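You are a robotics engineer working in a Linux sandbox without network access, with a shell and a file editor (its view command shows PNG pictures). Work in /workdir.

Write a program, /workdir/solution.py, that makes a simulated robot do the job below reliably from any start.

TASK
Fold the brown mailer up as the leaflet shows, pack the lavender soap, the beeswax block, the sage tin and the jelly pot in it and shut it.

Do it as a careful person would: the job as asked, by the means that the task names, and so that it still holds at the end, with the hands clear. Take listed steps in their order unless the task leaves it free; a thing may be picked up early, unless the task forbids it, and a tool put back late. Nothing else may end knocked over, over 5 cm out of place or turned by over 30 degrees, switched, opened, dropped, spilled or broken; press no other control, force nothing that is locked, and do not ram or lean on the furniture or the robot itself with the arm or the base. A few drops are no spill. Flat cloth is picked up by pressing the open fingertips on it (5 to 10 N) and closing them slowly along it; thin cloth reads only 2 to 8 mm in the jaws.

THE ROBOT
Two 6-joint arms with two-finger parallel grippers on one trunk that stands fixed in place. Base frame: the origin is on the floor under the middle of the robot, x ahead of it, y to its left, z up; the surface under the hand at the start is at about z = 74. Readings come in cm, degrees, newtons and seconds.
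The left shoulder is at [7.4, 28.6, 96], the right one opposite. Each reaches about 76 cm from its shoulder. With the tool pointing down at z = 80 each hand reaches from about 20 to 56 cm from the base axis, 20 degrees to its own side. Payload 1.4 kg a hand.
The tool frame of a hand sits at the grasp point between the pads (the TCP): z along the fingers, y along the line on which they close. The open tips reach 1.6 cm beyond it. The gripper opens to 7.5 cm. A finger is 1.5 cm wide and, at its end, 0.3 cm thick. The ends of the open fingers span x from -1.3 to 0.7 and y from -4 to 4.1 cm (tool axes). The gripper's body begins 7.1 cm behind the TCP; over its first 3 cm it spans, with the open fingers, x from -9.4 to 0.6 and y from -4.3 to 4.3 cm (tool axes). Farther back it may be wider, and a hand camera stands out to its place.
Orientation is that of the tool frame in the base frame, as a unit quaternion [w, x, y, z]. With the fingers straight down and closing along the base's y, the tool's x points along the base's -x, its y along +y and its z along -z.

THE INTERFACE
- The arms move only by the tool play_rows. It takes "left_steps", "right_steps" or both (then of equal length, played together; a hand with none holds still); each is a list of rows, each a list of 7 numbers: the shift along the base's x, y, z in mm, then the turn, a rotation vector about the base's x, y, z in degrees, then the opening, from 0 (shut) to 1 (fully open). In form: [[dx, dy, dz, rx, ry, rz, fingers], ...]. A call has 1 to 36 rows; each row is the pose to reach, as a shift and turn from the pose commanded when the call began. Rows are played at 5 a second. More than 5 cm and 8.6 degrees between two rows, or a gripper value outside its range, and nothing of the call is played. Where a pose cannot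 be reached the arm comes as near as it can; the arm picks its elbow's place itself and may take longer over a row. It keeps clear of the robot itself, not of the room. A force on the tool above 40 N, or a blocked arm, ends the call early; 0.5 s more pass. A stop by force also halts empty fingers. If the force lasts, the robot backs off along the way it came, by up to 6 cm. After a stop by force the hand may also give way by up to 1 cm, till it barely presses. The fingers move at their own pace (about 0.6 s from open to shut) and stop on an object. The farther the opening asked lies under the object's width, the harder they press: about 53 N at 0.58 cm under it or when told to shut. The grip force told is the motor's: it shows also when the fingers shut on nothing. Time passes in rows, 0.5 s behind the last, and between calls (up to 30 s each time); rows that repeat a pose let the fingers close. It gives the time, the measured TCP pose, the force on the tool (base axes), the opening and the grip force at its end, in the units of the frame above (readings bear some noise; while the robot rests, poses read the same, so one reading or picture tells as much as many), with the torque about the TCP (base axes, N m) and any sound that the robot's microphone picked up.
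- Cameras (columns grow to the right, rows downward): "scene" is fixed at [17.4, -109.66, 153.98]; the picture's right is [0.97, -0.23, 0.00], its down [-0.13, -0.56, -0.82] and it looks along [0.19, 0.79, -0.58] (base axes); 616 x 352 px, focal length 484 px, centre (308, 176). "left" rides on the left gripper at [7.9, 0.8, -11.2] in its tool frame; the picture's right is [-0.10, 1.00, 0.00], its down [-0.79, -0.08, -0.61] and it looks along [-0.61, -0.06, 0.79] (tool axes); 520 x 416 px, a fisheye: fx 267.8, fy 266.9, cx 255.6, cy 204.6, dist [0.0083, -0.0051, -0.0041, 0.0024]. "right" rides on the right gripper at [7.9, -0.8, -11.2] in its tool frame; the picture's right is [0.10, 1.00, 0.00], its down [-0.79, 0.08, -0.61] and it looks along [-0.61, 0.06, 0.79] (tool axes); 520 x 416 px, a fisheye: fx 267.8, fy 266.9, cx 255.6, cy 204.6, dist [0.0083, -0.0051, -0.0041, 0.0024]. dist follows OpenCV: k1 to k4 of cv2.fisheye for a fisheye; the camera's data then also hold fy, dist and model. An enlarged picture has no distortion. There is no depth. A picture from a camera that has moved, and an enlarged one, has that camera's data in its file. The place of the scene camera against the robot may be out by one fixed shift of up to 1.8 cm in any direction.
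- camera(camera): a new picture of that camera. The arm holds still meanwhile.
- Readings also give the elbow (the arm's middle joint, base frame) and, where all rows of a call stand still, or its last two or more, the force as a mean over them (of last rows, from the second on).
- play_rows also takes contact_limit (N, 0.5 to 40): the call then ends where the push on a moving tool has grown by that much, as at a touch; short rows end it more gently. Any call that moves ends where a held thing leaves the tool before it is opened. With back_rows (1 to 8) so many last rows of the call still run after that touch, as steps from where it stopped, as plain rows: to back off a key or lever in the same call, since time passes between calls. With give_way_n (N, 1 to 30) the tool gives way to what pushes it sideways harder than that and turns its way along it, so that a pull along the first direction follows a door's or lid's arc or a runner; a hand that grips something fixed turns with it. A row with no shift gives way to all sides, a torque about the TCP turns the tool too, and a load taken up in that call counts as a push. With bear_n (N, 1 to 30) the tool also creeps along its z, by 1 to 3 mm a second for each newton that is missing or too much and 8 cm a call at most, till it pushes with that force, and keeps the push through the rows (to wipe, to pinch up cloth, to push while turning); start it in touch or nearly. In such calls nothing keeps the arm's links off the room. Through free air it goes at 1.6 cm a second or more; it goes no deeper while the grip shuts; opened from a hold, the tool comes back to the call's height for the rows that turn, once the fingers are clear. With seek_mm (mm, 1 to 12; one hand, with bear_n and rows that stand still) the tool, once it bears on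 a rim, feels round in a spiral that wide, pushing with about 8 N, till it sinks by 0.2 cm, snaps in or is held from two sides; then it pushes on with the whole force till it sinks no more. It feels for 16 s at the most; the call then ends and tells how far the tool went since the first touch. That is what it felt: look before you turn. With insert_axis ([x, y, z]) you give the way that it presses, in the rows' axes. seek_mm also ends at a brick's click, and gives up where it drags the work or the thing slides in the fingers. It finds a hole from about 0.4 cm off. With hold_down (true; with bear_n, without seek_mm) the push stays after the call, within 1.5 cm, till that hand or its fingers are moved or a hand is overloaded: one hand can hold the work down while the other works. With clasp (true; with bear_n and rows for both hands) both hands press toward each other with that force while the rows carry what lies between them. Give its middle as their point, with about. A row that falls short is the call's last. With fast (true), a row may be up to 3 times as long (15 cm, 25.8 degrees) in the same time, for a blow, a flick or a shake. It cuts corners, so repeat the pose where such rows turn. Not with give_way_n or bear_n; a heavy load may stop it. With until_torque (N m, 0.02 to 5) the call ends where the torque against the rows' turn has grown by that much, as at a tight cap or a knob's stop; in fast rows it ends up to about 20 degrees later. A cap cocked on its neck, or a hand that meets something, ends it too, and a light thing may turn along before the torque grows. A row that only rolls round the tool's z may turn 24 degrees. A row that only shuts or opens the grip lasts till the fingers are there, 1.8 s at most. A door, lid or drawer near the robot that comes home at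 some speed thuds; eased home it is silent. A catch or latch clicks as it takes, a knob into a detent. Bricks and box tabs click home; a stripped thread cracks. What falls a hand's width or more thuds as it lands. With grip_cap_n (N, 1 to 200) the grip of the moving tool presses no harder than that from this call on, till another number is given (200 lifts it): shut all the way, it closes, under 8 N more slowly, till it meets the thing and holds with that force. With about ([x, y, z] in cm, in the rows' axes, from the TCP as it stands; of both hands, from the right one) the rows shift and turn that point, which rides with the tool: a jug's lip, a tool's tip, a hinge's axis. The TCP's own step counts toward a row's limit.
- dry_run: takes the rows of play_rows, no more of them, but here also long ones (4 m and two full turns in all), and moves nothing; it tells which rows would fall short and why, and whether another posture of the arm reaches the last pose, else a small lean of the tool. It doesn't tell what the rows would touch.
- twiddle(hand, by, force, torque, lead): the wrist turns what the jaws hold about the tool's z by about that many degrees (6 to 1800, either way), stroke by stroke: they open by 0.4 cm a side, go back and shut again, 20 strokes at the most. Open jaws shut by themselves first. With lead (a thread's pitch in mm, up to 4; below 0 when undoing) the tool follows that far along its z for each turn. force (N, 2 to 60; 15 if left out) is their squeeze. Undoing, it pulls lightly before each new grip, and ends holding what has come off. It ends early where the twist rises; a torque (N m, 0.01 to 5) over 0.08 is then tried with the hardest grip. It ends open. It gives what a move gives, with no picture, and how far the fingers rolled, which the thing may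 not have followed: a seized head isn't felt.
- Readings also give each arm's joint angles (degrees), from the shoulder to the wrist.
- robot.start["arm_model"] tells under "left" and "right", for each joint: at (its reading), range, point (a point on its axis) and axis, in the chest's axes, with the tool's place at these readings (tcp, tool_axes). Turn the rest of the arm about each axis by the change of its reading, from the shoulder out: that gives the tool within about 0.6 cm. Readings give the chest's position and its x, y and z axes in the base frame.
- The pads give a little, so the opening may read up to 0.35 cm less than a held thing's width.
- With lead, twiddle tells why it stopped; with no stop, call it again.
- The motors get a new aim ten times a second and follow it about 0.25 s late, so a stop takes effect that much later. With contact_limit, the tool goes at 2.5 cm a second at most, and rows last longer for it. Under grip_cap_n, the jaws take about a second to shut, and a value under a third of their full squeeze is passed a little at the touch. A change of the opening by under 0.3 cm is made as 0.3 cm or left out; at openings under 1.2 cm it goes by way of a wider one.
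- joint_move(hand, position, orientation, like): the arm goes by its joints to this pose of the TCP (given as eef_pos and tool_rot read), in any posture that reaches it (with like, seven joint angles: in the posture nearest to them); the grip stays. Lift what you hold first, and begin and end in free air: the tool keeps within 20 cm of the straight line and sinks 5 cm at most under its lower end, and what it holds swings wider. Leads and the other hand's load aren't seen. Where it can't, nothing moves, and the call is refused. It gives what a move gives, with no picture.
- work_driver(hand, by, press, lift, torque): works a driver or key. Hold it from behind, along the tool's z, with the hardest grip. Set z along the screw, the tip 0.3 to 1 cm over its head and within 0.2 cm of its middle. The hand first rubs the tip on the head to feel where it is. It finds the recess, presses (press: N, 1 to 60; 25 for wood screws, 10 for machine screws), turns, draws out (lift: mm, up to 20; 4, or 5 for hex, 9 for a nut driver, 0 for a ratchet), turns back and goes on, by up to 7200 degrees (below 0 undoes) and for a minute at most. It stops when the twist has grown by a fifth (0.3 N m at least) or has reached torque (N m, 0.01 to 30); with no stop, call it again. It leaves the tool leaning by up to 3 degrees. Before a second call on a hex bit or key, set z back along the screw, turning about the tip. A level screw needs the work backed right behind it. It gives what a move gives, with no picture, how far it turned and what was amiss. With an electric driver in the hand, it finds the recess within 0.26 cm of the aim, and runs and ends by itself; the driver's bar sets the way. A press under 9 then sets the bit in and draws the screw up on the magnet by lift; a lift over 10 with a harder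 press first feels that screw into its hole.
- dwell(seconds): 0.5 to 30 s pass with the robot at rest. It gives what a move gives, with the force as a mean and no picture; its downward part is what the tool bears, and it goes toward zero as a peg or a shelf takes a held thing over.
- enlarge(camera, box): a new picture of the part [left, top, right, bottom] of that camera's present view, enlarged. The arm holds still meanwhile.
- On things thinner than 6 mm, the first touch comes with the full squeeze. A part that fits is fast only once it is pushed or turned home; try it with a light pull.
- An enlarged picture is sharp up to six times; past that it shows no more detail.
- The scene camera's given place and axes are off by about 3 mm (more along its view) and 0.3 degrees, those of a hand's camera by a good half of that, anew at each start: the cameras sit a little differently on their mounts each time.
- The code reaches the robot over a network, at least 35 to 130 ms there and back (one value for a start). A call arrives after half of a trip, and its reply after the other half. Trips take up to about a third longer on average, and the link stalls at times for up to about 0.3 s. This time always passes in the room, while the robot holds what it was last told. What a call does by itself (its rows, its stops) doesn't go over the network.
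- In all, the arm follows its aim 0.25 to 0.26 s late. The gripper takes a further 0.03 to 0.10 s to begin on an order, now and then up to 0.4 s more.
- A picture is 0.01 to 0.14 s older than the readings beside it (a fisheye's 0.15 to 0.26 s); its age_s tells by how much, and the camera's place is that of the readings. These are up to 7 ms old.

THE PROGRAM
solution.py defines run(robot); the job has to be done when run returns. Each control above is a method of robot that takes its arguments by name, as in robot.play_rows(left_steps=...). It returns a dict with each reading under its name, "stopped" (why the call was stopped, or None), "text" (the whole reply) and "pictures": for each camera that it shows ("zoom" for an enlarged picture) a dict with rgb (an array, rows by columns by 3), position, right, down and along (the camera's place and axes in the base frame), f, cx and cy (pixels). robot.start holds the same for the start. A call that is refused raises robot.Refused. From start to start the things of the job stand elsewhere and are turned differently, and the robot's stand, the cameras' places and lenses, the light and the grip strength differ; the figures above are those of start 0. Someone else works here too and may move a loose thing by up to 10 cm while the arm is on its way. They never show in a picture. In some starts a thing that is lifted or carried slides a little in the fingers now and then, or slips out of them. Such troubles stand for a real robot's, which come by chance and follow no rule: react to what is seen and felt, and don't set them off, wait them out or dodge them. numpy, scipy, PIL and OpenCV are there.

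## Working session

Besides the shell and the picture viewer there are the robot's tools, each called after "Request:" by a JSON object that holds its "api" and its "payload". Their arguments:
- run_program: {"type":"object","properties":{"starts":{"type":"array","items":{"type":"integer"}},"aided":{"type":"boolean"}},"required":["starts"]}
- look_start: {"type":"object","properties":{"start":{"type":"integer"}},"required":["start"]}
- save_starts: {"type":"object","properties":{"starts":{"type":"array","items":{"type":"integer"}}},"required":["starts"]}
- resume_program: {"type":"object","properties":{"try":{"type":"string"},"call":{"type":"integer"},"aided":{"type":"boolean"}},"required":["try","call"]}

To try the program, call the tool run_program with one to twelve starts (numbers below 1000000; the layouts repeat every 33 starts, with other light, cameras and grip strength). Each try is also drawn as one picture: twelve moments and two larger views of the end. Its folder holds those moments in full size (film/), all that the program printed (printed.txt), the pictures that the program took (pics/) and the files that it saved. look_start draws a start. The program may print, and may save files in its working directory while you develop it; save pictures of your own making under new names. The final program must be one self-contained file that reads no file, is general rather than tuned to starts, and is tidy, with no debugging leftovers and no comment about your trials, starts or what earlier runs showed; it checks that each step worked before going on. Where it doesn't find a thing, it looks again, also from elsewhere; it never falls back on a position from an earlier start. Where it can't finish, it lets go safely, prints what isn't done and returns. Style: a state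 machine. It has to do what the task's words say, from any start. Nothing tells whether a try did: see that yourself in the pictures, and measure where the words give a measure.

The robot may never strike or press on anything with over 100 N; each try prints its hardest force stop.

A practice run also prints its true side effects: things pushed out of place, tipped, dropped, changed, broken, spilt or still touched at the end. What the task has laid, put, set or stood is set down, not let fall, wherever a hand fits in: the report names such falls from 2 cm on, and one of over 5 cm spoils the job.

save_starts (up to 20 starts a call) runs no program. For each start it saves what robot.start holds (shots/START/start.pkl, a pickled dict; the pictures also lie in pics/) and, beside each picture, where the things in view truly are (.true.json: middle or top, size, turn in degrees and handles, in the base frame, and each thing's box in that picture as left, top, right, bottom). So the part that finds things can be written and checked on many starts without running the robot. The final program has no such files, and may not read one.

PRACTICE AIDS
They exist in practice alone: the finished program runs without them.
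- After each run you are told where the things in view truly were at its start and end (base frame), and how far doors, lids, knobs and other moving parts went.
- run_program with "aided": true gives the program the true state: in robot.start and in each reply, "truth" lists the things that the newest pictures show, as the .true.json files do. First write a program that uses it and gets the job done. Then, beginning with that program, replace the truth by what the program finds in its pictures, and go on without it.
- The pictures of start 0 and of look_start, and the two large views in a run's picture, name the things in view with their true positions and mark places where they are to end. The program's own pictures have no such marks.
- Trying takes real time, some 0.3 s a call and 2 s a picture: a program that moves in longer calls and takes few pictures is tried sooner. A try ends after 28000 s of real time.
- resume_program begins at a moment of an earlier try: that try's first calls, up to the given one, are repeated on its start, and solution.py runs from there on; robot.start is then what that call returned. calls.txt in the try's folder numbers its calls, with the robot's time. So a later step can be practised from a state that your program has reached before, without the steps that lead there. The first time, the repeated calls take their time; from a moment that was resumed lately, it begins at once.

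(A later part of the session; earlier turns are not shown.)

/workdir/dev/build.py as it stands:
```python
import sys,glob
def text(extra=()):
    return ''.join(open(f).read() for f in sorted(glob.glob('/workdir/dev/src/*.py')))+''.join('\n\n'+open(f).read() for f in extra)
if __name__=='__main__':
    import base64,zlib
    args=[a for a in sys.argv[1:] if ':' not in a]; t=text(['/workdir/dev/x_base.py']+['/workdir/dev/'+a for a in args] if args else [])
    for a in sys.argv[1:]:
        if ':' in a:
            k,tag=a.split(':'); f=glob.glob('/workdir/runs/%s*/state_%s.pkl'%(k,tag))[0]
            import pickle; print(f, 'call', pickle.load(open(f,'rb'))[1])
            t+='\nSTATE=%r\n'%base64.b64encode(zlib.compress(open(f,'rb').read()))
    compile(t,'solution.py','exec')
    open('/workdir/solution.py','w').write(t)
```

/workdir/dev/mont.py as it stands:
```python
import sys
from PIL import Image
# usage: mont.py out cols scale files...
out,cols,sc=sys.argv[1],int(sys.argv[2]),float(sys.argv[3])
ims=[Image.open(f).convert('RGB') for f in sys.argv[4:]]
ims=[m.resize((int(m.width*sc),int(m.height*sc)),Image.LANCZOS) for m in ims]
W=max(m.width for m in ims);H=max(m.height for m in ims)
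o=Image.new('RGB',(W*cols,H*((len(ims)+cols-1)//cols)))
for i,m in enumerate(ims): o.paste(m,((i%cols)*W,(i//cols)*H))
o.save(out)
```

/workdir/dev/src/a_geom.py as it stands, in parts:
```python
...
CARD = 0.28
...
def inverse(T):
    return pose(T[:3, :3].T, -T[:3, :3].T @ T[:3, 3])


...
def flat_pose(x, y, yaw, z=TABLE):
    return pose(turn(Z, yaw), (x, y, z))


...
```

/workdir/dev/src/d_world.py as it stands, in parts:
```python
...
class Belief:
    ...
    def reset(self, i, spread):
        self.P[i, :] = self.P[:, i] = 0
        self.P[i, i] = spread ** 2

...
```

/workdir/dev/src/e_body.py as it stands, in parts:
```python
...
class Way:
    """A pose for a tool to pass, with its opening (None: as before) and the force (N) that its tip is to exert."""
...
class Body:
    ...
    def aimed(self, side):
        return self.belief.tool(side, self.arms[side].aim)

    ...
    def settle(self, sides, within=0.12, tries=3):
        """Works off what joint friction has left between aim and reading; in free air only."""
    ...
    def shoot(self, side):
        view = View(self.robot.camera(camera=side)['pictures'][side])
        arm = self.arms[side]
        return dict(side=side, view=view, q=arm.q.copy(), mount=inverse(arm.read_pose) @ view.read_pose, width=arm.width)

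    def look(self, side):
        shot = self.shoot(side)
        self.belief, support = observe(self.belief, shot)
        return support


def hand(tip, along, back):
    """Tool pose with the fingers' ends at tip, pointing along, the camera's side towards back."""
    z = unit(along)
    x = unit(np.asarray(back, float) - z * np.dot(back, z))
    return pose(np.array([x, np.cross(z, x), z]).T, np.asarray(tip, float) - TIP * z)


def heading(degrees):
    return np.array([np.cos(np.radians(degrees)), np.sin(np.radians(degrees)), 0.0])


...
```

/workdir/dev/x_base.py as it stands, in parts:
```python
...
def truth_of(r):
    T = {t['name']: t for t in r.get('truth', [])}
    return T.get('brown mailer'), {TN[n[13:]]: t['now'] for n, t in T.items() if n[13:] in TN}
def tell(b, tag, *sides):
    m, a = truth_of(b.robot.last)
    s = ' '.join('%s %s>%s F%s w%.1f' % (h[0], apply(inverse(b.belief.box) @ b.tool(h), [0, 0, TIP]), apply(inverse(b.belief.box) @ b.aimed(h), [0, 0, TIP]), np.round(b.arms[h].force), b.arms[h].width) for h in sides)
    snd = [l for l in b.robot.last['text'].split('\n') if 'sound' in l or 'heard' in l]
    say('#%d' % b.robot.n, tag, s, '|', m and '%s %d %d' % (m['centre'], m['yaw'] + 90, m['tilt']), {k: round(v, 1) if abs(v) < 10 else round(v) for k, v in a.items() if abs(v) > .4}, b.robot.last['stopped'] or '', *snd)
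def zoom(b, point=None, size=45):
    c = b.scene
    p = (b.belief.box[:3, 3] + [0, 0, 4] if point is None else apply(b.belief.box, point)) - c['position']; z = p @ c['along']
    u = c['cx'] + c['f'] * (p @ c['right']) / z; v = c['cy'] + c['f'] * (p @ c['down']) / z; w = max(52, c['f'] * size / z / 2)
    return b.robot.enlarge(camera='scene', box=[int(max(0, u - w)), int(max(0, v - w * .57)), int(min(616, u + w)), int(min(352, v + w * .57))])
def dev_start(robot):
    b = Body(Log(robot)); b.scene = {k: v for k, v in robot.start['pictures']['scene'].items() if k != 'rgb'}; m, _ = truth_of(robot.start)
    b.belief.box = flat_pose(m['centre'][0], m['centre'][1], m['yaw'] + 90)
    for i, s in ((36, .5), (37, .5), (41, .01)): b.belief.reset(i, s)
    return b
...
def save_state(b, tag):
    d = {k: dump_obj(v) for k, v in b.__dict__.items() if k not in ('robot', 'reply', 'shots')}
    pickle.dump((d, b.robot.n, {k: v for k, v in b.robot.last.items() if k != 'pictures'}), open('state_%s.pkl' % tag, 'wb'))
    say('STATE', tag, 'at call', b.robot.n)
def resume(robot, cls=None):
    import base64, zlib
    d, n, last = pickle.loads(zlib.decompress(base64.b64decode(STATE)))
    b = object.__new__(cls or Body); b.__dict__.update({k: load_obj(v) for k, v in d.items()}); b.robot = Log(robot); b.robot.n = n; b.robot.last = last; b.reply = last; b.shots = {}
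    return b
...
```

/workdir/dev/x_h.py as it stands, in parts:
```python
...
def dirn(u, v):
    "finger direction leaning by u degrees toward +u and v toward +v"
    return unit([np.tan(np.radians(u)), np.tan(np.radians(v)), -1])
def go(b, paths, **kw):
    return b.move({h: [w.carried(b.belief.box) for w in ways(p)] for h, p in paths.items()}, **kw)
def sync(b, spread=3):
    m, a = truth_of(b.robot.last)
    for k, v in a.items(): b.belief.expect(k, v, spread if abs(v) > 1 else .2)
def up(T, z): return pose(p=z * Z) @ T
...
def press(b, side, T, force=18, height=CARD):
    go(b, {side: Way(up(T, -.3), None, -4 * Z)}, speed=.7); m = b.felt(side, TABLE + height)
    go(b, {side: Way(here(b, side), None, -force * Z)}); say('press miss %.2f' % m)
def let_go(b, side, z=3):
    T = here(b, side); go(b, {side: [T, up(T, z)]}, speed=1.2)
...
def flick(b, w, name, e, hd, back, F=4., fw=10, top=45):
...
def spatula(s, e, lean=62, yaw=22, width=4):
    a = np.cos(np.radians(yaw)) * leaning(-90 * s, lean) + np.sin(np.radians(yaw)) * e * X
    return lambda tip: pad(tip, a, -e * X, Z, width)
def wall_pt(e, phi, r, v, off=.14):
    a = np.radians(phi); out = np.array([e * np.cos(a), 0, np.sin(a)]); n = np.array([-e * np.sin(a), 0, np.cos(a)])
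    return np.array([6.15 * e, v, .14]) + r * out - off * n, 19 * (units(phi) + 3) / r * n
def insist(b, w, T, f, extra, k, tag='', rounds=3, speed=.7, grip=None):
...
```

```bash
cd /workdir/dev; cat src/c_fit.py; cat lib.py pics.sh last.sh kin.py; ls ../runs; ls ../start0 ../start0/pics
```

```text
# ---------------------------------------------------------------- fitting the mailer to a picture

def make_edge_samples(step=0.45):
    """Points along the cut edges: panel index, place in the blank, outward direction."""
    slots = [np.array([(a * 1.93, b * 8.93), (a * 4.47, b * 8.93), (a * 4.47, b * 9.4), (a * 1.93, b * 9.4)])
             for a in (1, -1) for b in (1, -1)]
    index, places, outward = [], [], []
    for i, name in enumerate(NAMES):
        outline = PANELS[name][3]
        for a, b in zip(outline, np.roll(outline, -1, axis=0)):
            length = np.linalg.norm(b - a)
            if length < 0.7:
                continue
            n = np.array([b[1] - a[1], a[0] - b[0]]) / length
            if inside_outline(outline, ((a + b) / 2 + 0.02 * n)[None])[0]:
                n = -n
            for s in (np.arange(round(length / step)) + 0.5) / round(length / step):
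                index.append(i)
                places.append(a + s * (b - a))
                outward.append(n)
    index, places, outward = np.array(index), np.array(places), np.array(outward)
    beyond = np.full(len(index), -1)
    near = np.zeros(len(index), bool)
    for i, name in enumerate(NAMES):
        beyond[inside_outline(PANELS[name][3], places + 0.05 * outward)] = i
    return index, np.c_[places, np.full(len(index), CARD / 2)], np.c_[outward, np.zeros(len(index))], beyond


EDGE_PANEL, EDGE_PLACE, EDGE_OUT, EDGE_BEYOND = make_edge_samples()


def first_hit(poses, origin, targets):
    """For rays from origin through targets: the nearest panel met, and where (1 = at the target)."""
    best, which = np.full(len(targets), np.inf), np.full(len(targets), -1)
    for i, name in enumerate(NAMES):
        back = inverse(poses[name])
        o = apply(back, origin)
        d = apply(back, targets) - o
        face = CARD if o[2] > CARD / 2 else 0.0
        s = (face - o[2]) / np.where(np.abs(d[:, 2]) < 1e-9, 1e-9, d[:, 2])
        hit = (s > 0) & (s < best)
        hit[hit] = inside_outline(PANELS[name][3], o[:2] + s[hit, None] * d[hit, :2])
        best[hit], which[hit] = s[hit], i
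    return which, best


ANCESTORS = np.zeros((len(NAMES), len(NAMES)), bool)
for _i, _name in enumerate(NAMES):
    if PANELS[_name][0] is not None:
        ANCESTORS[_i] = ANCESTORS[NAMES.index(PANELS[_name][0])]
        ANCESTORS[_i, _i] = True


def sample(image, pixels):
    pixels = np.asarray(pixels, np.float32)
    return cv2.remap(image, pixels[..., 0], pixels[..., 1], cv2.INTER_LINEAR, borderMode=cv2.BORDER_REPLICATE)


def prepare(view):
    """Brightness and brownness of each pixel, and where the picture shows the robot or nothing."""
    if hasattr(view, 'features'):
        return
    rgb = cv2.GaussianBlur(view.rgb.astype(np.float32), (0, 0), 0.7)
    light = np.log(rgb.mean(axis=2) + 10)
    brown = np.log((rgb[..., 0] + 10) / (rgb[..., 2] + 10))
    bright = np.percentile(light, 85)
    lit = light > bright - 0.45
    view.white = np.percentile(brown[lit], 10)
    dark = ((light < bright - 0.75) & (brown < view.white + 0.2)) | (light < bright - 1.7)
    dark = cv2.morphologyEx(dark.astype(np.uint8), cv2.MORPH_OPEN, np.ones((5, 5), np.uint8))
    dark[[0, -1], :] = dark[:, [0, -1]] = 1
    view.hidden = cv2.dilate(dark, np.ones((5, 5), np.uint8))
    view.features = np.dstack([light, brown, view.hidden.astype(np.float32)])


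def visible_edges(view, camera, angles):
    """The mailer's edges that a camera (its pose in the mailer's frame) should see."""
    poses = panel_poses(angles)
    all_poses = np.array([poses[n] for n in NAMES])
    T = all_poses[EDGE_PANEL]
    eye = camera[:3, 3]
    middle = np.einsum('nij,nj->ni', T[:, :3, :3], EDGE_PLACE) + T[:, :3, 3]
    out = np.einsum('nij,nj->ni', T[:, :3, :3], EDGE_OUT)
    sight = eye - middle
    distance = np.linalg.norm(sight, axis=1)
    sight /= distance[:, None]
    facing = np.einsum('ni,ni->n', T[:, :3, 2], sight)
    face = T[:, :3, 2] * np.sign(facing)[:, None]
    crease = EDGE_BEYOND >= 0
    bend = np.degrees(np.arccos(np.clip(np.einsum('ni,ni->n', T[:, :3, 2], all_poses[EDGE_BEYOND][:, :3, 2]), -1, 1)))
    cut_seen = (np.einsum('ni,ni->n', out, sight) > 0) & ~crease
    P = middle + face * np.where(cut_seen, -CARD / 2, CARD / 2)[:, None]
    to_camera = inverse(camera)
    Pc = apply(to_camera, P)
    pixel = view.project(Pc)
    keep = ((pixel > 3).all(axis=1) & (pixel < (view.width - 4, view.height - 4)).all(axis=1)
            & (Pc[:, 2] > 1) & (np.abs(facing) > 0.1) & ~crease)
    i = np.flatnonzero(keep)
    own, where = first_hit(poses, eye, middle[i] + face[i] * CARD / 2 - 0.12 * out[i])
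    i = i[own == EDGE_PANEL[i]]
    along = np.cross(face[i], out[i])
    tangent = view.project(apply(to_camera, P[i] + 0.05 * along)) - pixel[i]
    normal = np.c_[tangent[:, 1], -tangent[:, 0]] / np.linalg.norm(tangent, axis=1, keepdims=True)
    outward = view.project(apply(to_camera, P[i] + 0.05 * out[i])) - pixel[i]
    normal *= np.sign(np.einsum('ni,ni->n', normal, outward))[:, None]
    behind, _ = first_hit(poses, eye, apply(camera, view.rays(pixel[i] + 4 * normal)))
    band = np.einsum('ni,ni->n', normal, pixel[i] - view.project(apply(to_camera, middle[i] + face[i] * CARD / 2)))
    shifts = np.stack([view.project(Pc[i] + 0.01 * e) - pixel[i] for e in np.eye(3)], axis=2) / 0.01
    slope = np.einsum('ni,nij->nj', normal, shifts)
    by_camera = np.c_[-slope, np.cross(slope, Pc[i])]
    slope_box = slope @ camera[:3, :3].T
    by_angle = np.zeros((len(i), len(NAMES)))
    for k, name in enumerate(NAMES[1:], 1):
        crease_point, axis = apply(poses[name], PANELS[name][1]), poses[name][:3, :3] @ PANELS[name][2]
        by_angle[:, k] = ANCESTORS[EDGE_PANEL[i], k] * np.einsum('ni,ni->n', slope_box, np.cross(axis, P[i] - crease_point)) * np.pi / 180
    return dict(index=i, pixel=pixel[i], normal=normal, behind=behind, band=band, by_camera=by_camera, by_angle=by_angle)


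def edge_strength(view, edges, reach):
    """How much the picture looks like each edge, at each whole pixel across it."""
    offsets = np.arange(-reach - 3, reach + 4)
    line = edges['pixel'][:, None] + offsets[None, :, None] * edges['normal'][:, None]
    side = np.c_[edges['normal'][:, 1], -edges['normal'][:, 0]][:, None]
    profile = sum(sample(view.features, line + k * side) for k in (-1.5, 0, 1.5)) / 3
    fall = (profile[:, 1:-5] + profile[:, 2:-4] - profile[:, 4:-2] - profile[:, 5:-1]) / 2
    hidden = (profile[:, 1:-5, 2] + profile[:, 5:-1, 2]) > 0
    strength = np.clip(fall[..., 1] - 0.5 * fall[..., 0], 0, None)
    strength[hidden] = 0
    return strength


def fit_flat(view, camera, information, angles={}, reaches=(12, 8, 5, 3, 3)):
    prepare(view)
    start = camera
    for reach in reaches:
        edges = visible_edges(view, camera, angles)
        edges = {k: v[edges['behind'] < 0] for k, v in edges.items()}
        if len(edges['index']) < 10:
            return camera, 0, np.zeros((6, 6)), None
        s = edge_strength(view, edges, reach)
        k = np.clip(s.argmax(axis=1), 1, 2 * reach - 1)
        n = np.arange(len(k))
        a, b, c = s[n, k - 1], s[n, k], s[n, k + 1]
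        miss = k - reach + np.clip(0.5 * (a - c) / np.minimum(a - 2 * b + c, -1e-6), -1, 1)
        trust = np.clip((b - 0.06) / 0.15, 0, 1) * (a > 0) * (c > 0)
        J, x = edges['by_camera'], np.zeros(6)
        drift = untwist(inverse(start) @ camera)
        for scale in (reach, reach / 2, reach / 4):
            w = trust / (1 + ((miss - J @ x) / max(scale, 0.7)) ** 2) ** 2
            H = J.T @ (w[:, None] * J) / 4
            x = np.linalg.solve(H + information, J.T @ (w * miss) / 4 - information @ drift)
        camera = camera @ twist(x)
    return camera, w.sum(), H, (edges, miss - J @ x, w)


def coarse_turn(view, camera, angles={}, span=8.0):
    """The small turn of the camera that best lays the mailer's outline on the picture."""
    prepare(view)
    edges = visible_edges(view, camera, angles)
    edges = {k: v[edges['behind'] < 0] for k, v in edges.items()}
    if len(edges['index']) < 10:
        return camera
    soft = cv2.GaussianBlur(view.features, (0, 0), 2.5)
    rays = [view.rays(edges['pixel'] + k * edges['normal']) for k in (-4, 4)]
    grid = np.arange(-span, span + 0.1, 1.0)
    turns = Rot.from_rotvec(np.radians([(a, b, c) for a in grid for b in grid for c in (-4, -2, 0, 2, 4)])).as_matrix()
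    inner, outer = [sample(soft, view.project(np.einsum('ni,kij->knj', r, turns))) for r in rays]
    score = np.clip(inner[..., 1] - outer[..., 1], -0.3, 0.3) * (inner[..., 2] + outer[..., 2] < 0.3)
    return camera @ pose(turns[score.sum(axis=1).argmax()])
import sys,glob,json,pickle,os
for _f in sorted(glob.glob('/workdir/dev/src/*.py')): exec(compile(open(_f).read(),_f,'exec'))
np.set_printoptions(precision=2,suppress=True,linewidth=200)
def load_pic(path):
    c=json.load(open(path[:-3]+'json')); c['rgb']=cv2.imread(path)[...,::-1].copy(); return c
def load_start(i): return pickle.load(open(f'/workdir/shots/{i}/start.pkl','rb'))
def start_truth(i):
    T={}
    for c in ['scene','left','right']:
        for t in json.load(open(f'/workdir/shots/{i}/pics/000_{c}.true.json'))['things']: T[t['name']]=t
    return T
def true_box(T):
    c=T['brown mailer']['centre']; a=T['brown mailer']['yaw']+90
    if 'brown mailer left inner wall' in T and 'brown mailer right inner wall' in T:
        d=np.array(T['brown mailer left inner wall']['handles'][0])-T['brown mailer right inner wall']['handles'][0]; a=np.degrees(np.arctan2(-d[0],d[1]))
    return flat_pose(c[0],c[1],a)
def draw(view,cam_in_box,angles,sc=2,color=(0,255,0),im=None):
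    if im is None: im=cv2.resize(view.rgb[...,::-1],None,fx=sc,fy=sc,interpolation=cv2.INTER_CUBIC)
    poses=panel_poses(angles); Ci=inverse(cam_in_box)
    Ts=np.array([poses[n] for n in NAMES])[EDGE_PANEL]
    P=np.einsum('nij,nj->ni',Ts[:,:3,:3],EDGE_PLACE)+Ts[:,:3,3]
    s=np.sign(np.einsum('ni,ni->n',Ts[:,:3,2],cam_in_box[:3,3]-P)); P=P+Ts[:,:3,2]*s[:,None]*CARD/2
    w,b=first_hit(poses,cam_in_box[:3,3],P)
    for p,v in zip(view.project(apply(Ci,P)),b>0.97):
        if v and abs(p).max()<5000: cv2.circle(im,tuple(int(x) for x in ((p+.5)*sc-.5)*16),16,color,-1,cv2.LINE_AA,4)
    return im
def load_log(d):
    L=[]
    with open(d+'/log.pkl','rb') as f:
        while True:
            try: L.append(pickle.load(f))
            except (EOFError,pickle.UnpicklingError): break
    fs=[f for f in sorted(glob.glob(d+'/pics/*.png'),key=lambda f:int(os.path.basename(f).split('_')[0])) if not os.path.basename(f).startswith('000')]
    pe=[e for e in L if e['name'] in('camera','enlarge')]
    for e,f in zip(pe[::-1],fs[::-1]): e['pic']=f
    return L
def runs(n=1): return sorted(glob.glob('/workdir/runs/*'),key=lambda d:int(os.path.basename(d).split('_')[0]))[-n:]
def rundir(k): return glob.glob('/workdir/runs/%03d_*'%k)[0]
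def rp(r,h):
    q=r[h+'_tool_rot']; return pose(Rot.from_quat([*q[1:],q[0]]).as_matrix(),r[h+'_eef_pos'])
#!/bin/bash
# montage of pictures of the newest run: pics.sh pattern cols scale [tail n]
n=$(ls /workdir/runs | sed 's/_.*//' | sort -n | tail -1)
cd /workdir/dev; python3 mont.py m.png ${2:-3} ${3:-1} $(ls /workdir/runs/${n}_*/pics/*${1}*.png | sort -V | tail -n ${4:-12})
#!/bin/bash
# prints say.txt (and any traceback) of the newest run(s)
n=$(ls /workdir/runs | sed 's/_.*//' | sort -n | tail -1)
for d in /workdir/runs/${n}_*; do echo "== $d"; cat $d/say.txt 2>/dev/null | tail -n ${1:-100}; tail -n 12 $d/printed.txt; done
from lib import *
exec(open('/workdir/dev/x_h.py').read())
exec(open('/workdir/dev/src/e_body.py').read())
CH=make_chains(load_start(15))
def ik(side,T,q=None): return CH[side].solve(T,q)
def hand_points(w):
    P=[]
    for s in(1,-1):
        for z,x,t in((1.6,-.6,.3),(0,-1.9,.55),(-1,-2.8,.8),(-3,-4.7,1.5),(-4.5,-6.4,2.1),(-5.5,-9.4,2.3)):
            for xx in(x,(x+.65)/2,.65):
                for y in(w/2,min(w/2+t,4.4)): P.append((xx,s*y,z))
    P+=[(x,y,z) for x in(-9.4,-4.4,.6) for y in(-4.3,0,4.3) for z in(-6.5,-8.6)]
    P+=[(7.9+a,b,-11.2+c) for a in(-1.3,1.3) for b in(-2,2) for c in(-1.3,1.3)]
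    P+=[(-4.45+2.85*np.cos(a),2.85*np.sin(a),z) for a in np.arange(8)*np.pi/4 for z in(-12,-18.5)]
    return np.array(P)
def low(T,w,skip=0):
    P=hand_points(w); P=P[P[:,2]<-.5]; return apply(T,P)[:,2].min()
003_start0
004_start0
005_start0
006_start0
007_start0
008_start2
009_start7
009_start8
010_start2
011_start2
012_start2
013_start2
014_start2
015_start2
016_start2
017_start2
018_start15
019_start15
020_start15
021_start15
022_start15
023_start17
024_start17
025_start15
026_start15
027_start15
028_start15
029_start15
030_start15
031_start15
../start0:
pics

../start0/pics:
000_left.json
000_left.png
000_right.json
000_right.png
000_scene.json
000_scene.png
```

View /workdir/start0/pics/000_scene.png

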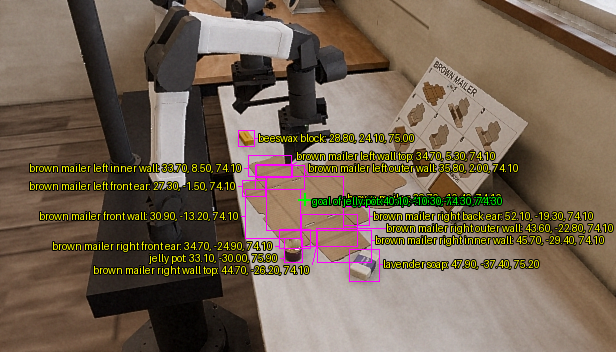

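```bash
cd /workdir; python3 -c "
import json
T={}
for c in ['scene','left','right']:
    for t in json.load(open(f'shots/15/pics/000_{c}.true.json'))['things']: T[t['name']]=t
for t in T.values(): print({k:v for k,v in t.items() if k!='box'})
"; cd dev; ./last.sh 40; ./pics.sh zoom 4 0.6 12
```

```text
{'name': 'brown mailer', 'centre': [34.4, 0.3, 74.1], 'size': [19.6, 12.3, 0.3], 'yaw': -90.0, 'tilt': 0, 'foot_top_z': [74.0, 74.3]}
{'name': 'lavender soap', 'centre': [55.4, -23.8, 75.2], 'size': [7.0, 4.4, 2.4], 'yaw': -66.0, 'tilt': 0, 'foot_top_z': [74.0, 76.4]}
{'name': 'brown mailer inside', 'top': [34.8, 0.3, 74.3], 'size': [15.2, 9.6], 'yaw': -90.0}
{'name': 'beeswax block', 'centre': [42.8, 37.0, 75.0], 'size': [6.4, 3.2, 2.0], 'yaw': -31.0, 'tilt': 0, 'foot_top_z': [74.0, 76.0]}
{'name': 'sage tin', 'centre': [64.9, 20.8, 75.2], 'size': [4.9, 4.9, 2.4], 'yaw': 13.0, 'tilt': 0, 'foot_top_z': [74.0, 76.4]}
{'name': 'jelly pot', 'centre': [63.5, -21.9, 75.9], 'size': [4.3, 4.3, 3.9], 'yaw': -15.0, 'tilt': 0, 'foot_top_z': [74.0, 77.9]}
{'name': 'brown mailer left outer wall', 'centre': [34.3, 13.3, 74.1], 'moves': 'turns', 'axis': [1.0, 0.01, 0.0], 'pivot': [34.3, 10.2, 74.1], 'now': 0.0, 'shut_open': [90.0, 0.0]}
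{'name': 'brown mailer right outer wall', 'centre': [34.5, -12.7, 74.1], 'moves': 'turns', 'axis': [-1.0, -0.01, 0.0], 'pivot': [34.5, -9.5, 74.1], 'now': 0.0, 'shut_open': [90.0, 0.0]}
{'name': 'brown mailer left wall top', 'centre': [34.3, 16.8, 74.1], 'moves': 'turns', 'axis': [1.0, 0.01, 0.0], 'pivot': [34.3, 16.5, 74.1], 'now': 0.0, 'shut_open': [90.0, 0.0]}
{'name': 'brown mailer left front ear', 'centre': [25.2, 12.5, 74.1], 'handles': [[25.5, 14.7, 74.1]], 'moves': 'turns', 'axis': [1.0, 0.01, 0.0], 'pivot': [25.0, 9.8, 74.1], 'now': -0.0, 'shut_open': [90.0, 0.0]}
{'name': 'brown mailer right wall top', 'centre': [34.5, -16.1, 74.1], 'moves': 'turns', 'axis': [-1.0, -0.01, 0.0], 'pivot': [34.5, -15.8, 74.1], 'now': 0.0, 'shut_open': [90.0, 0.0]}
{'name': 'brown mailer right front ear', 'centre': [25.3, -12.0, 74.1], 'handles': [[25.8, -14.2, 74.1]], 'moves': 'turns', 'axis': [-1.0, -0.01, 0.0], 'pivot': [25.1, -9.2, 74.1], 'now': -0.0, 'shut_open': [90.0, 0.0]}
{'name': 'brown mailer left inner wall', 'centre': [34.3, 20.3, 74.1], 'handles': [[34.2, 22.6, 74.1]], 'moves': 'turns', 'axis': [1.0, 0.01, 0.0], 'pivot': [34.3, 17.2, 74.1], 'now': 0.0, 'shut_open': [90.0, 0.0]}
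{'name': 'brown mailer right inner wall', 'centre': [34.6, -19.6, 74.1], 'handles': [[34.6, -21.9, 74.1]], 'moves': 'turns', 'axis': [-1.0, -0.01, 0.0], 'pivot': [34.5, -16.5, 74.1], 'now': 0.0, 'shut_open': [90.0, 0.0]}
{'name': 'brown mailer right back ear', 'centre': [43.7, -11.8, 74.1], 'handles': [[43.3, -14.0, 74.1]], 'moves': 'turns', 'axis': [-1.0, -0.01, 0.0], 'pivot': [43.9, -9.1, 74.1], 'now': 0.0, 'shut_open': [90.0, 0.0]}
{'name': 'brown mailer front wall', 'centre': [25.1, 0.3, 74.1], 'moves': 'turns', 'axis': [-0.01, 1.0, 0.0], 'pivot': [28.3, 0.3, 74.1], 'now': 0.0, 'shut_open': [90.0, 0.0]}
== /workdir/runs/031_start15
press miss -0.11
#10 hold r [-0.9 -4.7  0.1]>[-0.3 -4.2  0.6] F[ 2.  4. 21.] w0.0 | [34.4, 0.3, 74.1] 0 0 {} 
#17 slide 4.0 d=0.41 l [ 8.9 13.3  0.4]>[ 8.9 13.7  0.3] F[-2.  4.  3.] w3.0 | [34.4, 0.3, 74.1] 0 0 {} 
#18 lifted l [ 8.9 12.3  3.7]>[ 8.8 11.8  4.7] F[1. 3. 0.] w3.0 | [34.4, 0.3, 74.1] 0 0 {'backearL': 33} 
#19 off l [ 8.7 16.2  3.2]>[ 8.9 16.3  3.7] F[ 3. -2. -1.] w3.0 | [34.4, 0.3, 74.1] 0 0 {'backearL': 11} 
#26 under l [11.   9.9  2.1]>[10.9  9.6  2. ] F[-1.  2.  2.] w3.9 | [34.4, 0.3, 74.1] 0 0 {'backearL': 22} 
#27 push 8 k=0.060 F=2.5 lag=0.2 n=0 l [10.9  9.5  2.7]>[11.1  9.3  3. ] F[ 2.  1. -4.] w3.9 | [34.4, 0.3, 74.1] 0 0 {'backearL': 29, 'back': 1.1} 
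#29 push 13 k=0.060 F=3.6 lag=0.3 n=0 l [11.1  8.7  2.7]>[11.1  8.1  3. ] F[ 1.  6. -3.] w4.0 | [34.5, 0.2, 74.1] 0 0 {'backearL': 31, 'back': 3.0} 
#33 push 24 k=0.088 F=6.9 lag=0.3 n=2 l [11.2  8.2  3.4]>[10.8  7.6  3.5] F[ 4.  5. -7.] w4.0 | [34.6, 0.0, 74.1] -1 0 {'backearL': 34, 'back': 9.7} 
#35 push 38 k=0.061 F=6.0 lag=-1.2 n=0 l [9.3 7.1 5.4]>[10.1  7.6  4.5] F[ 1.  2. -2.] w3.9 | [34.3, -0.2, 74.1] 0 0 {'backearL': 105} 
#38 off l [10.9 16.5  2.9]>[11.  16.6  3.2] F[ 0. -1. -2.] w3.9 | [34.3, -0.2, 74.1] 0 0 {'backearL': 48} 
STATE a at call 38
#41 under l [17.2 12.5  0.4]>[17.3 11.3  0.7] F[4. 5. 0.] w0.0 | [34.3, -0.2, 74.1] 0 0 {'backearL': 48} 
#42 push 20 k=0.061 F=2.1 lag=-0.1 n=0 l [16.1  8.8  3.2]>[16.5  9.   3.3] F[ 3. -1. -1.] w0.0 | [34.4, -0.4, 74.1] -1 0 {'backearL': 48} 
#44 push 35 k=0.030 F=1.5 lag=-0.7 n=0 l [13.4  7.2  5.4]>[14.3  7.5  5.1] F[ 5.  0. -2.] w0.0 | [34.4, -0.4, 74.1] -1 0 {'backearL': 48} 
#46 push 55 k=0.002 F=0.1 lag=-1.0 n=0 l [10.   6.9  6.4]>[11.2  7.   6.3] F[ 3.  0. -2.] w0.0 | [34.4, -0.4, 74.1] -1 0 {'backearL': 48} 
#48 push 80 k=0.002 F=0.2 lag=-0.2 n=0 l [7.7 7.2 6.6]>[8.  7.  6.9] F[ 3.  1. -2.] w0.0 | [34.4, -0.4, 74.1] -1 0 {'backearL': 48} 
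#50 push 105 k=0.000 F=0.0 lag=-0.4 n=0 l [4.7 7.2 6.2]>[5.  7.  6.6] F[ 3.  1. -2.] w0.0 | [34.4, -0.4, 74.1] -1 0 {'backearL': 48} 
#53 off l [14.3 17.2  6.4]>[14.2 17.   6.1] F[-3. -1.  1.] w0.0 | [34.4, -0.4, 74.1] -1 0 {'backearL': 48} 
STATE b at call 53
```

View /workdir/dev/m.png

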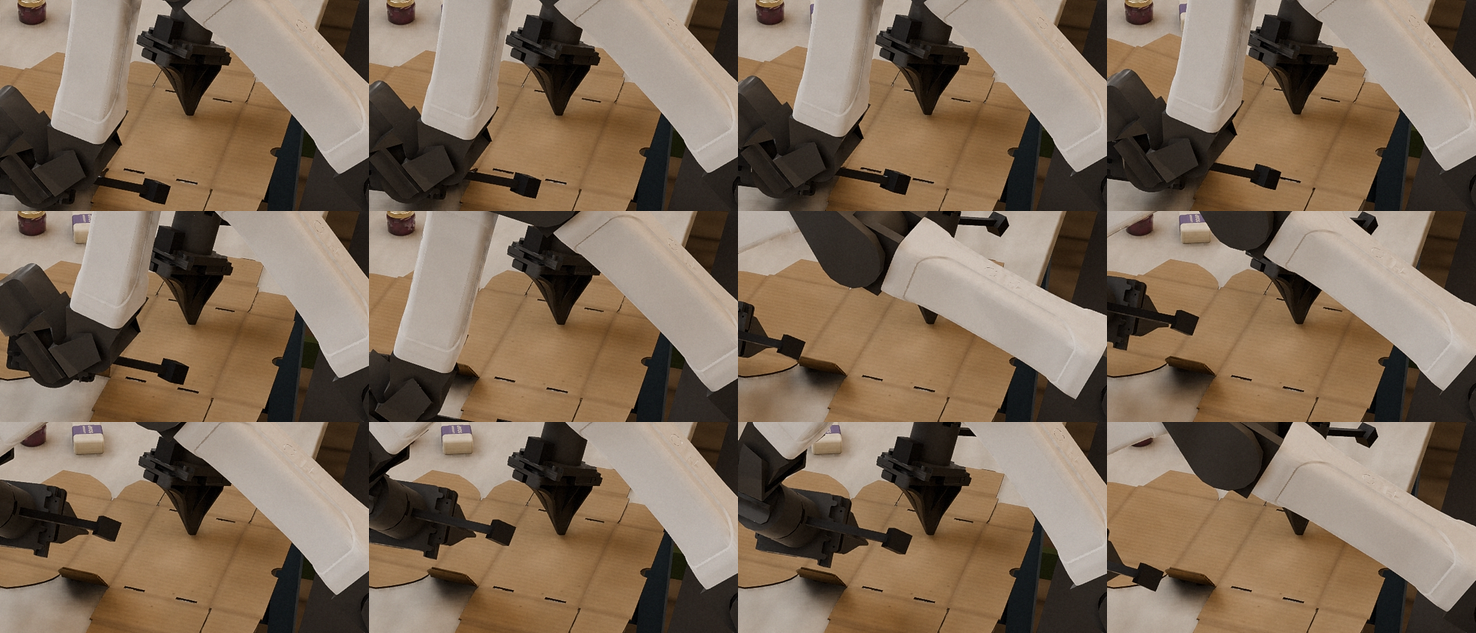

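```bash
cd /workdir/dev
cat > x_e14.py <<'E'
def hold_at(b, o, u, v, s, force=28, look=False):
    H = hand([u, v, CARD + .25], dirn(10, 25 * s), heading(-120 * s))
    go(b, {o: Way(up(H, 3), 0)})
    if look: b.settle([o]); b.look(o)
    press(b, o, H, force); tell(b, 'hold', o)
def run(robot):
    b = dev_start(robot); w, o, s = 'left', 'right', 1
    go(b, {'left': hand([-2, 12, 16], dirn(5, -10), heading(160)), 'right': hand([-2, -12, 16], dirn(5, 10), heading(200))})
    b.look('left'); b.look('right')
    hold_at(b, o, 3, -3, s, look=True)
    flick(b, w, 'backearL', (8.9, 15.2), -90, 180, top=50); sync(b)
    let_go(b, o); hold_at(b, o, 9.5, -11, s, 18)
    save_state(b, 'a')
    S = spatula(1, 1, 64, 15, 5)
    go(b, {w: [Way(S([11, 18, 3]), 5), S([11, 16.5, .7])]}, speed=1.5); b.settle([w]); b.look(w)
    go(b, {w: [S([11, 15.3, .2]), S([11, 14, .2]), S([11, 11, .4])]}, speed=.7); zoom(b); tell(b, 'under', w)
    for v, z in ((9.8, .7), (8.5, .7), (7.5, .7)):
        go(b, {w: S([11, v, z])}, speed=.5); zoom(b); tell(b, 'under', w)
    b.shoot(w)
    let_go(b, o, 4); tell(b, 'free', w); hold_at(b, o, 1.5, -1, s, 28); zoom(b); tell(b, 'held', w)
    save_state(b, 'b')
    k = .045
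    for phi in (20, 35, 50):
        t, f = wall_pt(1, phi, 5, 7.8); k = insist(b, w, S(t), f, 0 * Z, k, 'push %d' % phi); zoom(b)
    go(b, {w: [S(wall_pt(1, 18, 5, 8)[0]), S([11, 12, 2]), S([11, 17.5, 2])]}, speed=1); zoom(b); tell(b, 'off', w); sync(b)
    save_state(b, 'c')
E
python3 build.py x_h.py x_e14.py
```

```text
(no output)
```

Request:
{"api": "run_program", "payload": {"starts": [15], "aided": true}}

```text
start 15: the program ran to its end; ended at 64 s after 52 calls; force stops 0; side effects: gift box is still touched; picture: runs/032_start15/film.png
truly, at the start (base frame, cm): brown mailer middle [34.4, 0.3, 74.1], turned -90.0 degrees; lavender soap middle [55.4, -23.8, 75.2], turned -66.0 degrees; brown mailer inside top [34.8, 0.3, 74.3], turned -90.0 degrees; beeswax block middle [42.8, 37.0, 75.0], turned -31.0 degrees; sage tin middle [64.9, 20.8, 75.2], turned 13.0 degrees; jelly pot middle [63.5, -21.9, 75.9], turned -15.0 degrees; brown mailer left outer wall middle [34.3, 13.3, 74.1], turned to 0.0 degrees (shut 90.0, open 0.0); brown mailer right outer wall middle [34.5, -12.7, 74.1], turned to 0.0 degrees (shut 90.0, open 0.0); brown mailer left wall top middle [34.3, 16.8, 74.1], turned to 0.0 degrees (shut 90.0, open 0.0); brown mailer left front ear middle [25.2, 12.5, 74.1], turned to -0.0 degrees (shut 90.0, open 0.0); brown mailer right wall top middle [34.5, -16.1, 74.1], turned to 0.0 degrees (shut 90.0, open 0.0); brown mailer right front ear middle [25.3, -12.0, 74.1], turned to -0.0 degrees (shut 90.0, open 0.0); brown mailer left inner wall middle [34.3, 20.3, 74.1], turned to 0.0 degrees (shut 90.0, open 0.0); brown mailer right inner wall middle [34.6, -19.6, 74.1], turned to 0.0 degrees (shut 90.0, open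 0.0); brown mailer right back ear middle [43.7, -11.8, 74.1], turned to 0.0 degrees (shut 90.0, open 0.0); brown mailer front wall middle [25.1, 0.3, 74.1], turned to 0.0 degrees (shut 90.0, open 0.0)
truly, at the end (base frame, cm): brown mailer middle [32.7, -0.8, 74.1], turned -83.0 degrees; lavender soap middle [55.4, -23.8, 75.2], turned -66.0 degrees; brown mailer inside top [33.1, -0.8, 74.3], turned -83.0 degrees; beeswax block middle [42.8, 37.0, 75.0], turned -31.0 degrees; sage tin middle [64.9, 20.8, 75.2], turned 13.0 degrees; jelly pot middle [63.5, -21.9, 75.9], turned -15.0 degrees; brown mailer left lid wing middle [49.4, 12.2, 77.5], turned to 1.4 degrees (shut 90.0, open 0.0); brown mailer left back ear middle [40.2, 12.3, 75.6], turned to 12.6 degrees (shut 90.0, open 0.0); brown mailer back wall middle [41.9, 0.2, 75.0], turned to 16.0 degrees (shut 90.0, open 0.0); brown mailer front wall middle [23.5, -1.9, 74.2], turned to 0.0 degrees (shut 90.0, open 0.0); brown mailer right outer wall middle [34.2, -13.7, 74.2], turned to 0.4 degrees (shut 90.0, open 0.0); brown mailer right back ear middle [43.1, -11.9, 75.0], turned to 1.3 degrees (shut 90.0, open 0.0); brown mailer right front ear middle [25.0, -14.0, 74.2], turned to 1.2 degrees (shut 90.0, open 0.0); brown mailer right wall top middle [34.6, -17.2, 74.2], turned to 0.1 degrees (shut 90.0, open 0.0); brown mailer left wall top middle [30.8, 15.6, 74.2], turned to -0.0 degrees (shut 90.0, open 0.0); brown mailer left outer wall middle [31.2, 12.1, 74.2], turned to 0.0 degrees (shut 90.0, open 0.0)
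truly, parts that move: brown mailer left outer wall turns from 90 (shut) to 0 (open) degrees: 0 at the start, 0 to 0 on the way, 0 at the end; brown mailer right outer wall turns from 90 (shut) to 0 (open) degrees: 0 at the start, 0 to 2.6 on the way, 0.4 at the end; brown mailer left wall top turns from 90 (shut) to 0 (open) degrees: 0 at the start, 0 to 0 on the way, -0 at the end; brown mailer left front ear turns from 90 (shut) to 0 (open) degrees: -0 at the start, -0 to -0 on the way, -0 at the end; brown mailer right wall top turns from 90 (shut) to 0 (open) degrees: 0 at the start, 0 to 0.1 on the way, 0.1 at the end; brown mailer right front ear turns from 90 (shut) to 0 (open) degrees: -0 at the start, -0 to 1.4 on the way, 1.2 at the end; brown mailer left inner wall turns from 90 (shut) to 0 (open) degrees: 0 at the start, 0 to 0 on the way, -0 at the end; brown mailer right inner wall turns from 90 (shut) to 0 (open) degrees: 0 at the start, 0 to 0 on the way, 0 at the end
```

```bash
cd /workdir/dev; ./last.sh 40; ./pics.sh zoom 3 0.7 9
```

```text
== /workdir/runs/032_start15
press miss -0.03
#10 hold r [ 1.6 -4.6  0.1]>[ 2.2 -4.1  0.6] F[ 3.  5. 20.] w0.0 | [34.4, 0.3, 74.1] 0 0 {} 
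#17 slide 4.0 d=0.42 l [ 8.9 13.3  0.4]>[ 8.9 13.7  0.3] F[-2.  3.  2.] w3.0 | [34.4, 0.3, 74.1] 0 0 {} 
#18 lifted l [ 8.9 12.3  3.7]>[ 8.8 11.8  4.7] F[1. 3. 0.] w3.0 | [34.4, 0.3, 74.1] 0 0 {'backearL': 33} 
#19 off l [ 8.6 16.3  3.1]>[ 8.8 16.3  3.6] F[ 3. -2. -1.] w3.0 | [34.4, 0.3, 74.1] 0 0 {'backearL': 11} 
press miss 0.08
#23 hold r [  8.2 -11.5   0.4]>[  8.5 -11.3   0.6] F[ 3.  2. 15.] w0.0 | [34.4, 0.3, 74.2] 0 0 {'backearL': 11} 
STATE a at call 23
#30 under l [11.2 10.5  2.7]>[10.9  9.9  2.5] F[1. 4. 3.] w5.1 | [34.4, 0.3, 74.2] 0 0 {'backearL': 17} 
#32 under l [10.9  9.1  2.8]>[11.   8.7  2.9] F[1. 2. 0.] w5.1 | [34.4, 0.3, 74.2] 0 0 {'backearL': 22} 
#34 under l [11.1  7.9  2.7]>[11.   7.4  2.9] F[1. 3. 1.] w5.1 | [34.4, 0.3, 74.4] 0 2 {'backearR': 1.6, 'backearL': 21, 'outerR': 1.7, 'wingR': 1.4} 
#36 under l [11.   7.   2.7]>[11.   6.4  2.9] F[0. 2. 1.] w5.1 | [34.4, 0.3, 74.6] 0 3 {'backearR': 2.4, 'backearL': 21, 'outerR': 2.6, 'wingR': 2.1} 
#38 free l [10.8  6.7  2.7]>[11.   6.4  2.9] F[-0.  1.  2.] w5.1 | [34.2, 0.0, 74.6] 0 3 {'backearL': 20, 'backearR': 2.2, 'outerR': 2.4, 'wingR': 1.7} 
press miss -0.21
#41 hold r [-0.2 -2.3  0. ]>[ 0.5 -1.9  0.6] F[ 3.  4. 20.] w0.0 | [34.3, 0.0, 74.1] 0 0 {'backearL': 26, 'back': 12, 'outerR': 0.8, 'backearR': 1.4, 'frontearR': 1.4} 
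#42 held l [10.8  6.7  2.7]>[11.   6.4  2.9] F[-1.  0.  1.] w5.1 | [34.3, 0.0, 74.1] 0 0 {'backearL': 26, 'back': 12, 'outerR': 0.8, 'backearR': 1.4, 'frontearR': 1.4} 
STATE b at call 42
#45 push 20 k=0.115 F=8.4 lag=0.7 n=2 l [10.6  6.8  3.1]>[10.9  6.7  4. ] F[  3.  -1. -10.] w5.2 | [34.1, 0.0, 74.1] 1 0 {'backearL': 26, 'back': 12, 'outerR': 0.7, 'backearR': 1.4, 'frontearR': 1.3} 
#47 push 35 k=0.115 F=10.8 lag=0.1 n=0 l [9.3 6.7 4.3]>[10.3  6.7  5.1] F[  5.   2. -10.] w5.0 | [33.7, -0.3, 74.1] 2 0 {'backearL': 26, 'back': 34, 'outerR': 0.5, 'backearR': 1.3, 'frontearR': 1.3} 
#49 push 50 k=0.098 F=11.3 lag=-0.9 n=0 l [7.2 6.8 4.8]>[9.4 6.7 6.1] F[  5.   2. -12.] w5.0 | [32.7, -0.8, 74.2] 7 0 {'backearL': 21, 'wingL': -4.2, 'back': 43, 'lid': -4.6, 'backearR': 1.3, 'frontearR': 1.2} 
#52 off l [11.  16.4  3.9]>[11.  16.4  4.2] F[-1. -2.  0.] w4.9 | [32.7, -0.8, 74.1] 7 0 {'wingL': 1.4, 'backearL': 13, 'back': 16, 'backearR': 1.3, 'frontearR': 1.2} 
STATE c at call 52
```

View /workdir/dev/m.png

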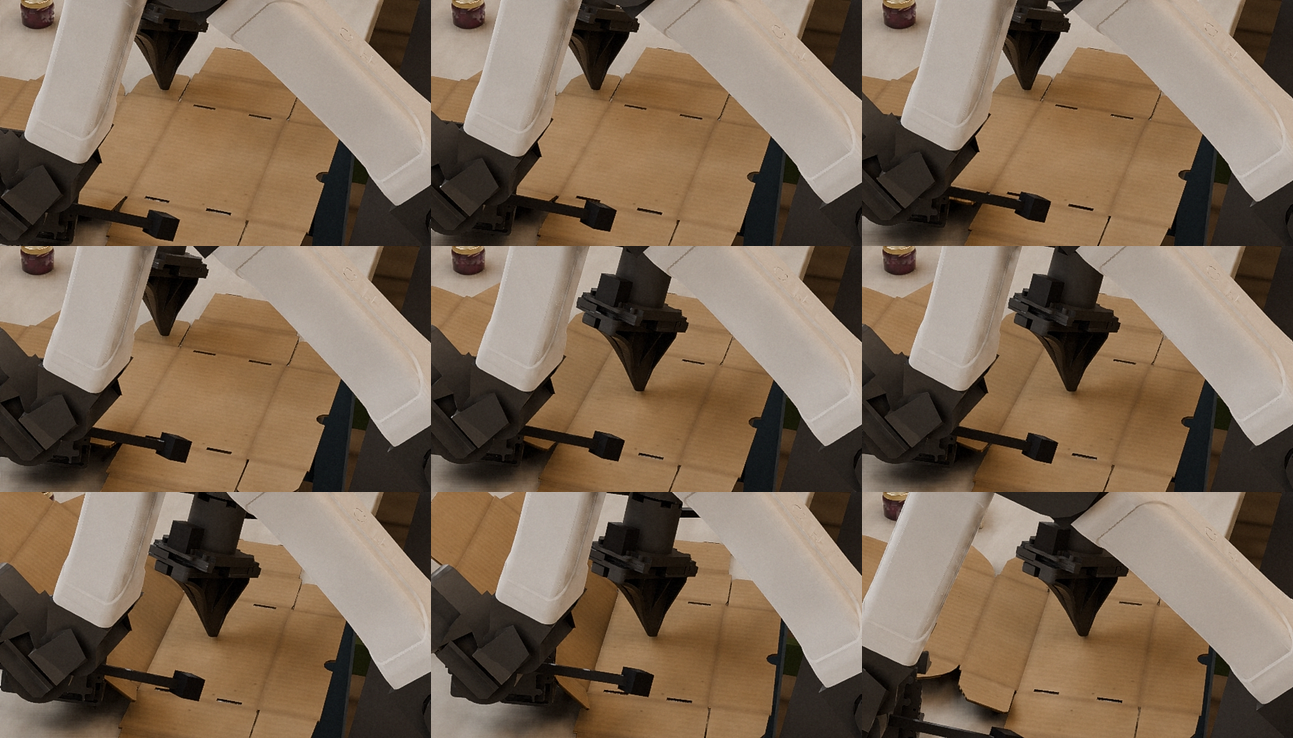

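```bash
cd /workdir/dev
cat >> x_h.py <<'E'
def hold_at(b, o, u, v, s, force=28, look=False, du=10, dv=25, grip=0, cam=-120):
    H = hand([u, v, CARD + .25], dirn(du, dv * s), heading(cam * s))
    go(b, {o: Way(up(H, 3), grip)}); b.settle([o], .3)
    if look: b.look(o)
    press(b, o, H, force); tell(b, 'hold', o)
def truth_box(b):
    m, a = truth_of(b.robot.last)
    b.belief.box = flat_pose(m['centre'][0], m['centre'][1], m['yaw'] + 90)
    for i, s in ((36, .15), (37, .15), (41, .008)): b.belief.reset(i, s)
    sync(b, 1.5)
def rest_of(most): return .63 * max(most - 14, 0)
def strain(phi, most): return phi - rest_of(max(phi, most))
def wall_at(e, phi, r, v, off):
    a = np.radians(phi); out = np.array([e * np.cos(a), 0, np.sin(a)]); n = np.array([-e * np.sin(a), 0, np.cos(a)])
    return np.array([6.15 * e, v, .14]) + r * out - off * n, n
def shove(b, w, o, wws, share=.6, speed=.8):
    "worker along ways; the holder leans against the level part of the push"
    H = inverse(b.belief.box) @ b.aimed(o); fz = b.arms[o].push[2]
    go(b, {w: wws, o: [Way(H, None, [-share * x.push[0], -share * x.push[1], fz]) for x in wws]}, speed=speed)
E
cat > x_e15.py <<'E'
def run(robot):
    b = resume(robot); w, o, s = 'left', 'right', 1
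    truth_box(b); let_go(b, o, 3); hold_at(b, o, -1, 3, s, 32, du=20)
    F = lambda tip, du=0, dv=-62: hand(tip, dirn(du, dv), -X)
    go(b, {w: [Way(F([16, 19, 4]), 0), F([16, 16, 1.2])]}, speed=1.5); b.settle([w]); b.look(w)
    go(b, {w: F([16, 10.8, .9])}, speed=.7); tell(b, 'under', w); zoom(b)
    k, most = 1.5, 43
    def at(phi, r, v, T=F, off=.6):
        p, n = wall_at(1, phi, r, v, off); return Way(T(p), 0, k * max(0, strain(phi, most)) / r * n)
    for phi in (30, 50, 65, 80):
        shove(b, w, o, [at(phi, 10.3, 10.3)]); tell(b, 'push %d' % phi, w, o)
    zoom(b); most = 75
    shove(b, w, o, [at(55, 10.3, 10.3), at(25, 10.3, 10.3)]); tell(b, 'relaxed', w)
    shove(b, w, o, [at(20, 7.5, 8)]); tell(b, 'moved', w); zoom(b)
    for phi in (45, 70, 90, 110):
        shove(b, w, o, [at(phi, 7.5, 7.5, lambda p: F(p, 0, -55))]); tell(b, 'push %d' % phi, w, o)
    zoom(b); b.robot.dwell(seconds=20); tell(b, 'dwelt', w, o); most = 110
    shove(b, w, o, [at(80, 7.5, 7.5), at(48, 7.5, 7.5), at(45, 7.5, 17)]); tell(b, 'relaxed', w); zoom(b)
    save_state(b, 'a')
E
python3 build.py x_h.py x_e15.py 032:c
```

```text
/workdir/runs/032_start15/state_c.pkl call 52
```

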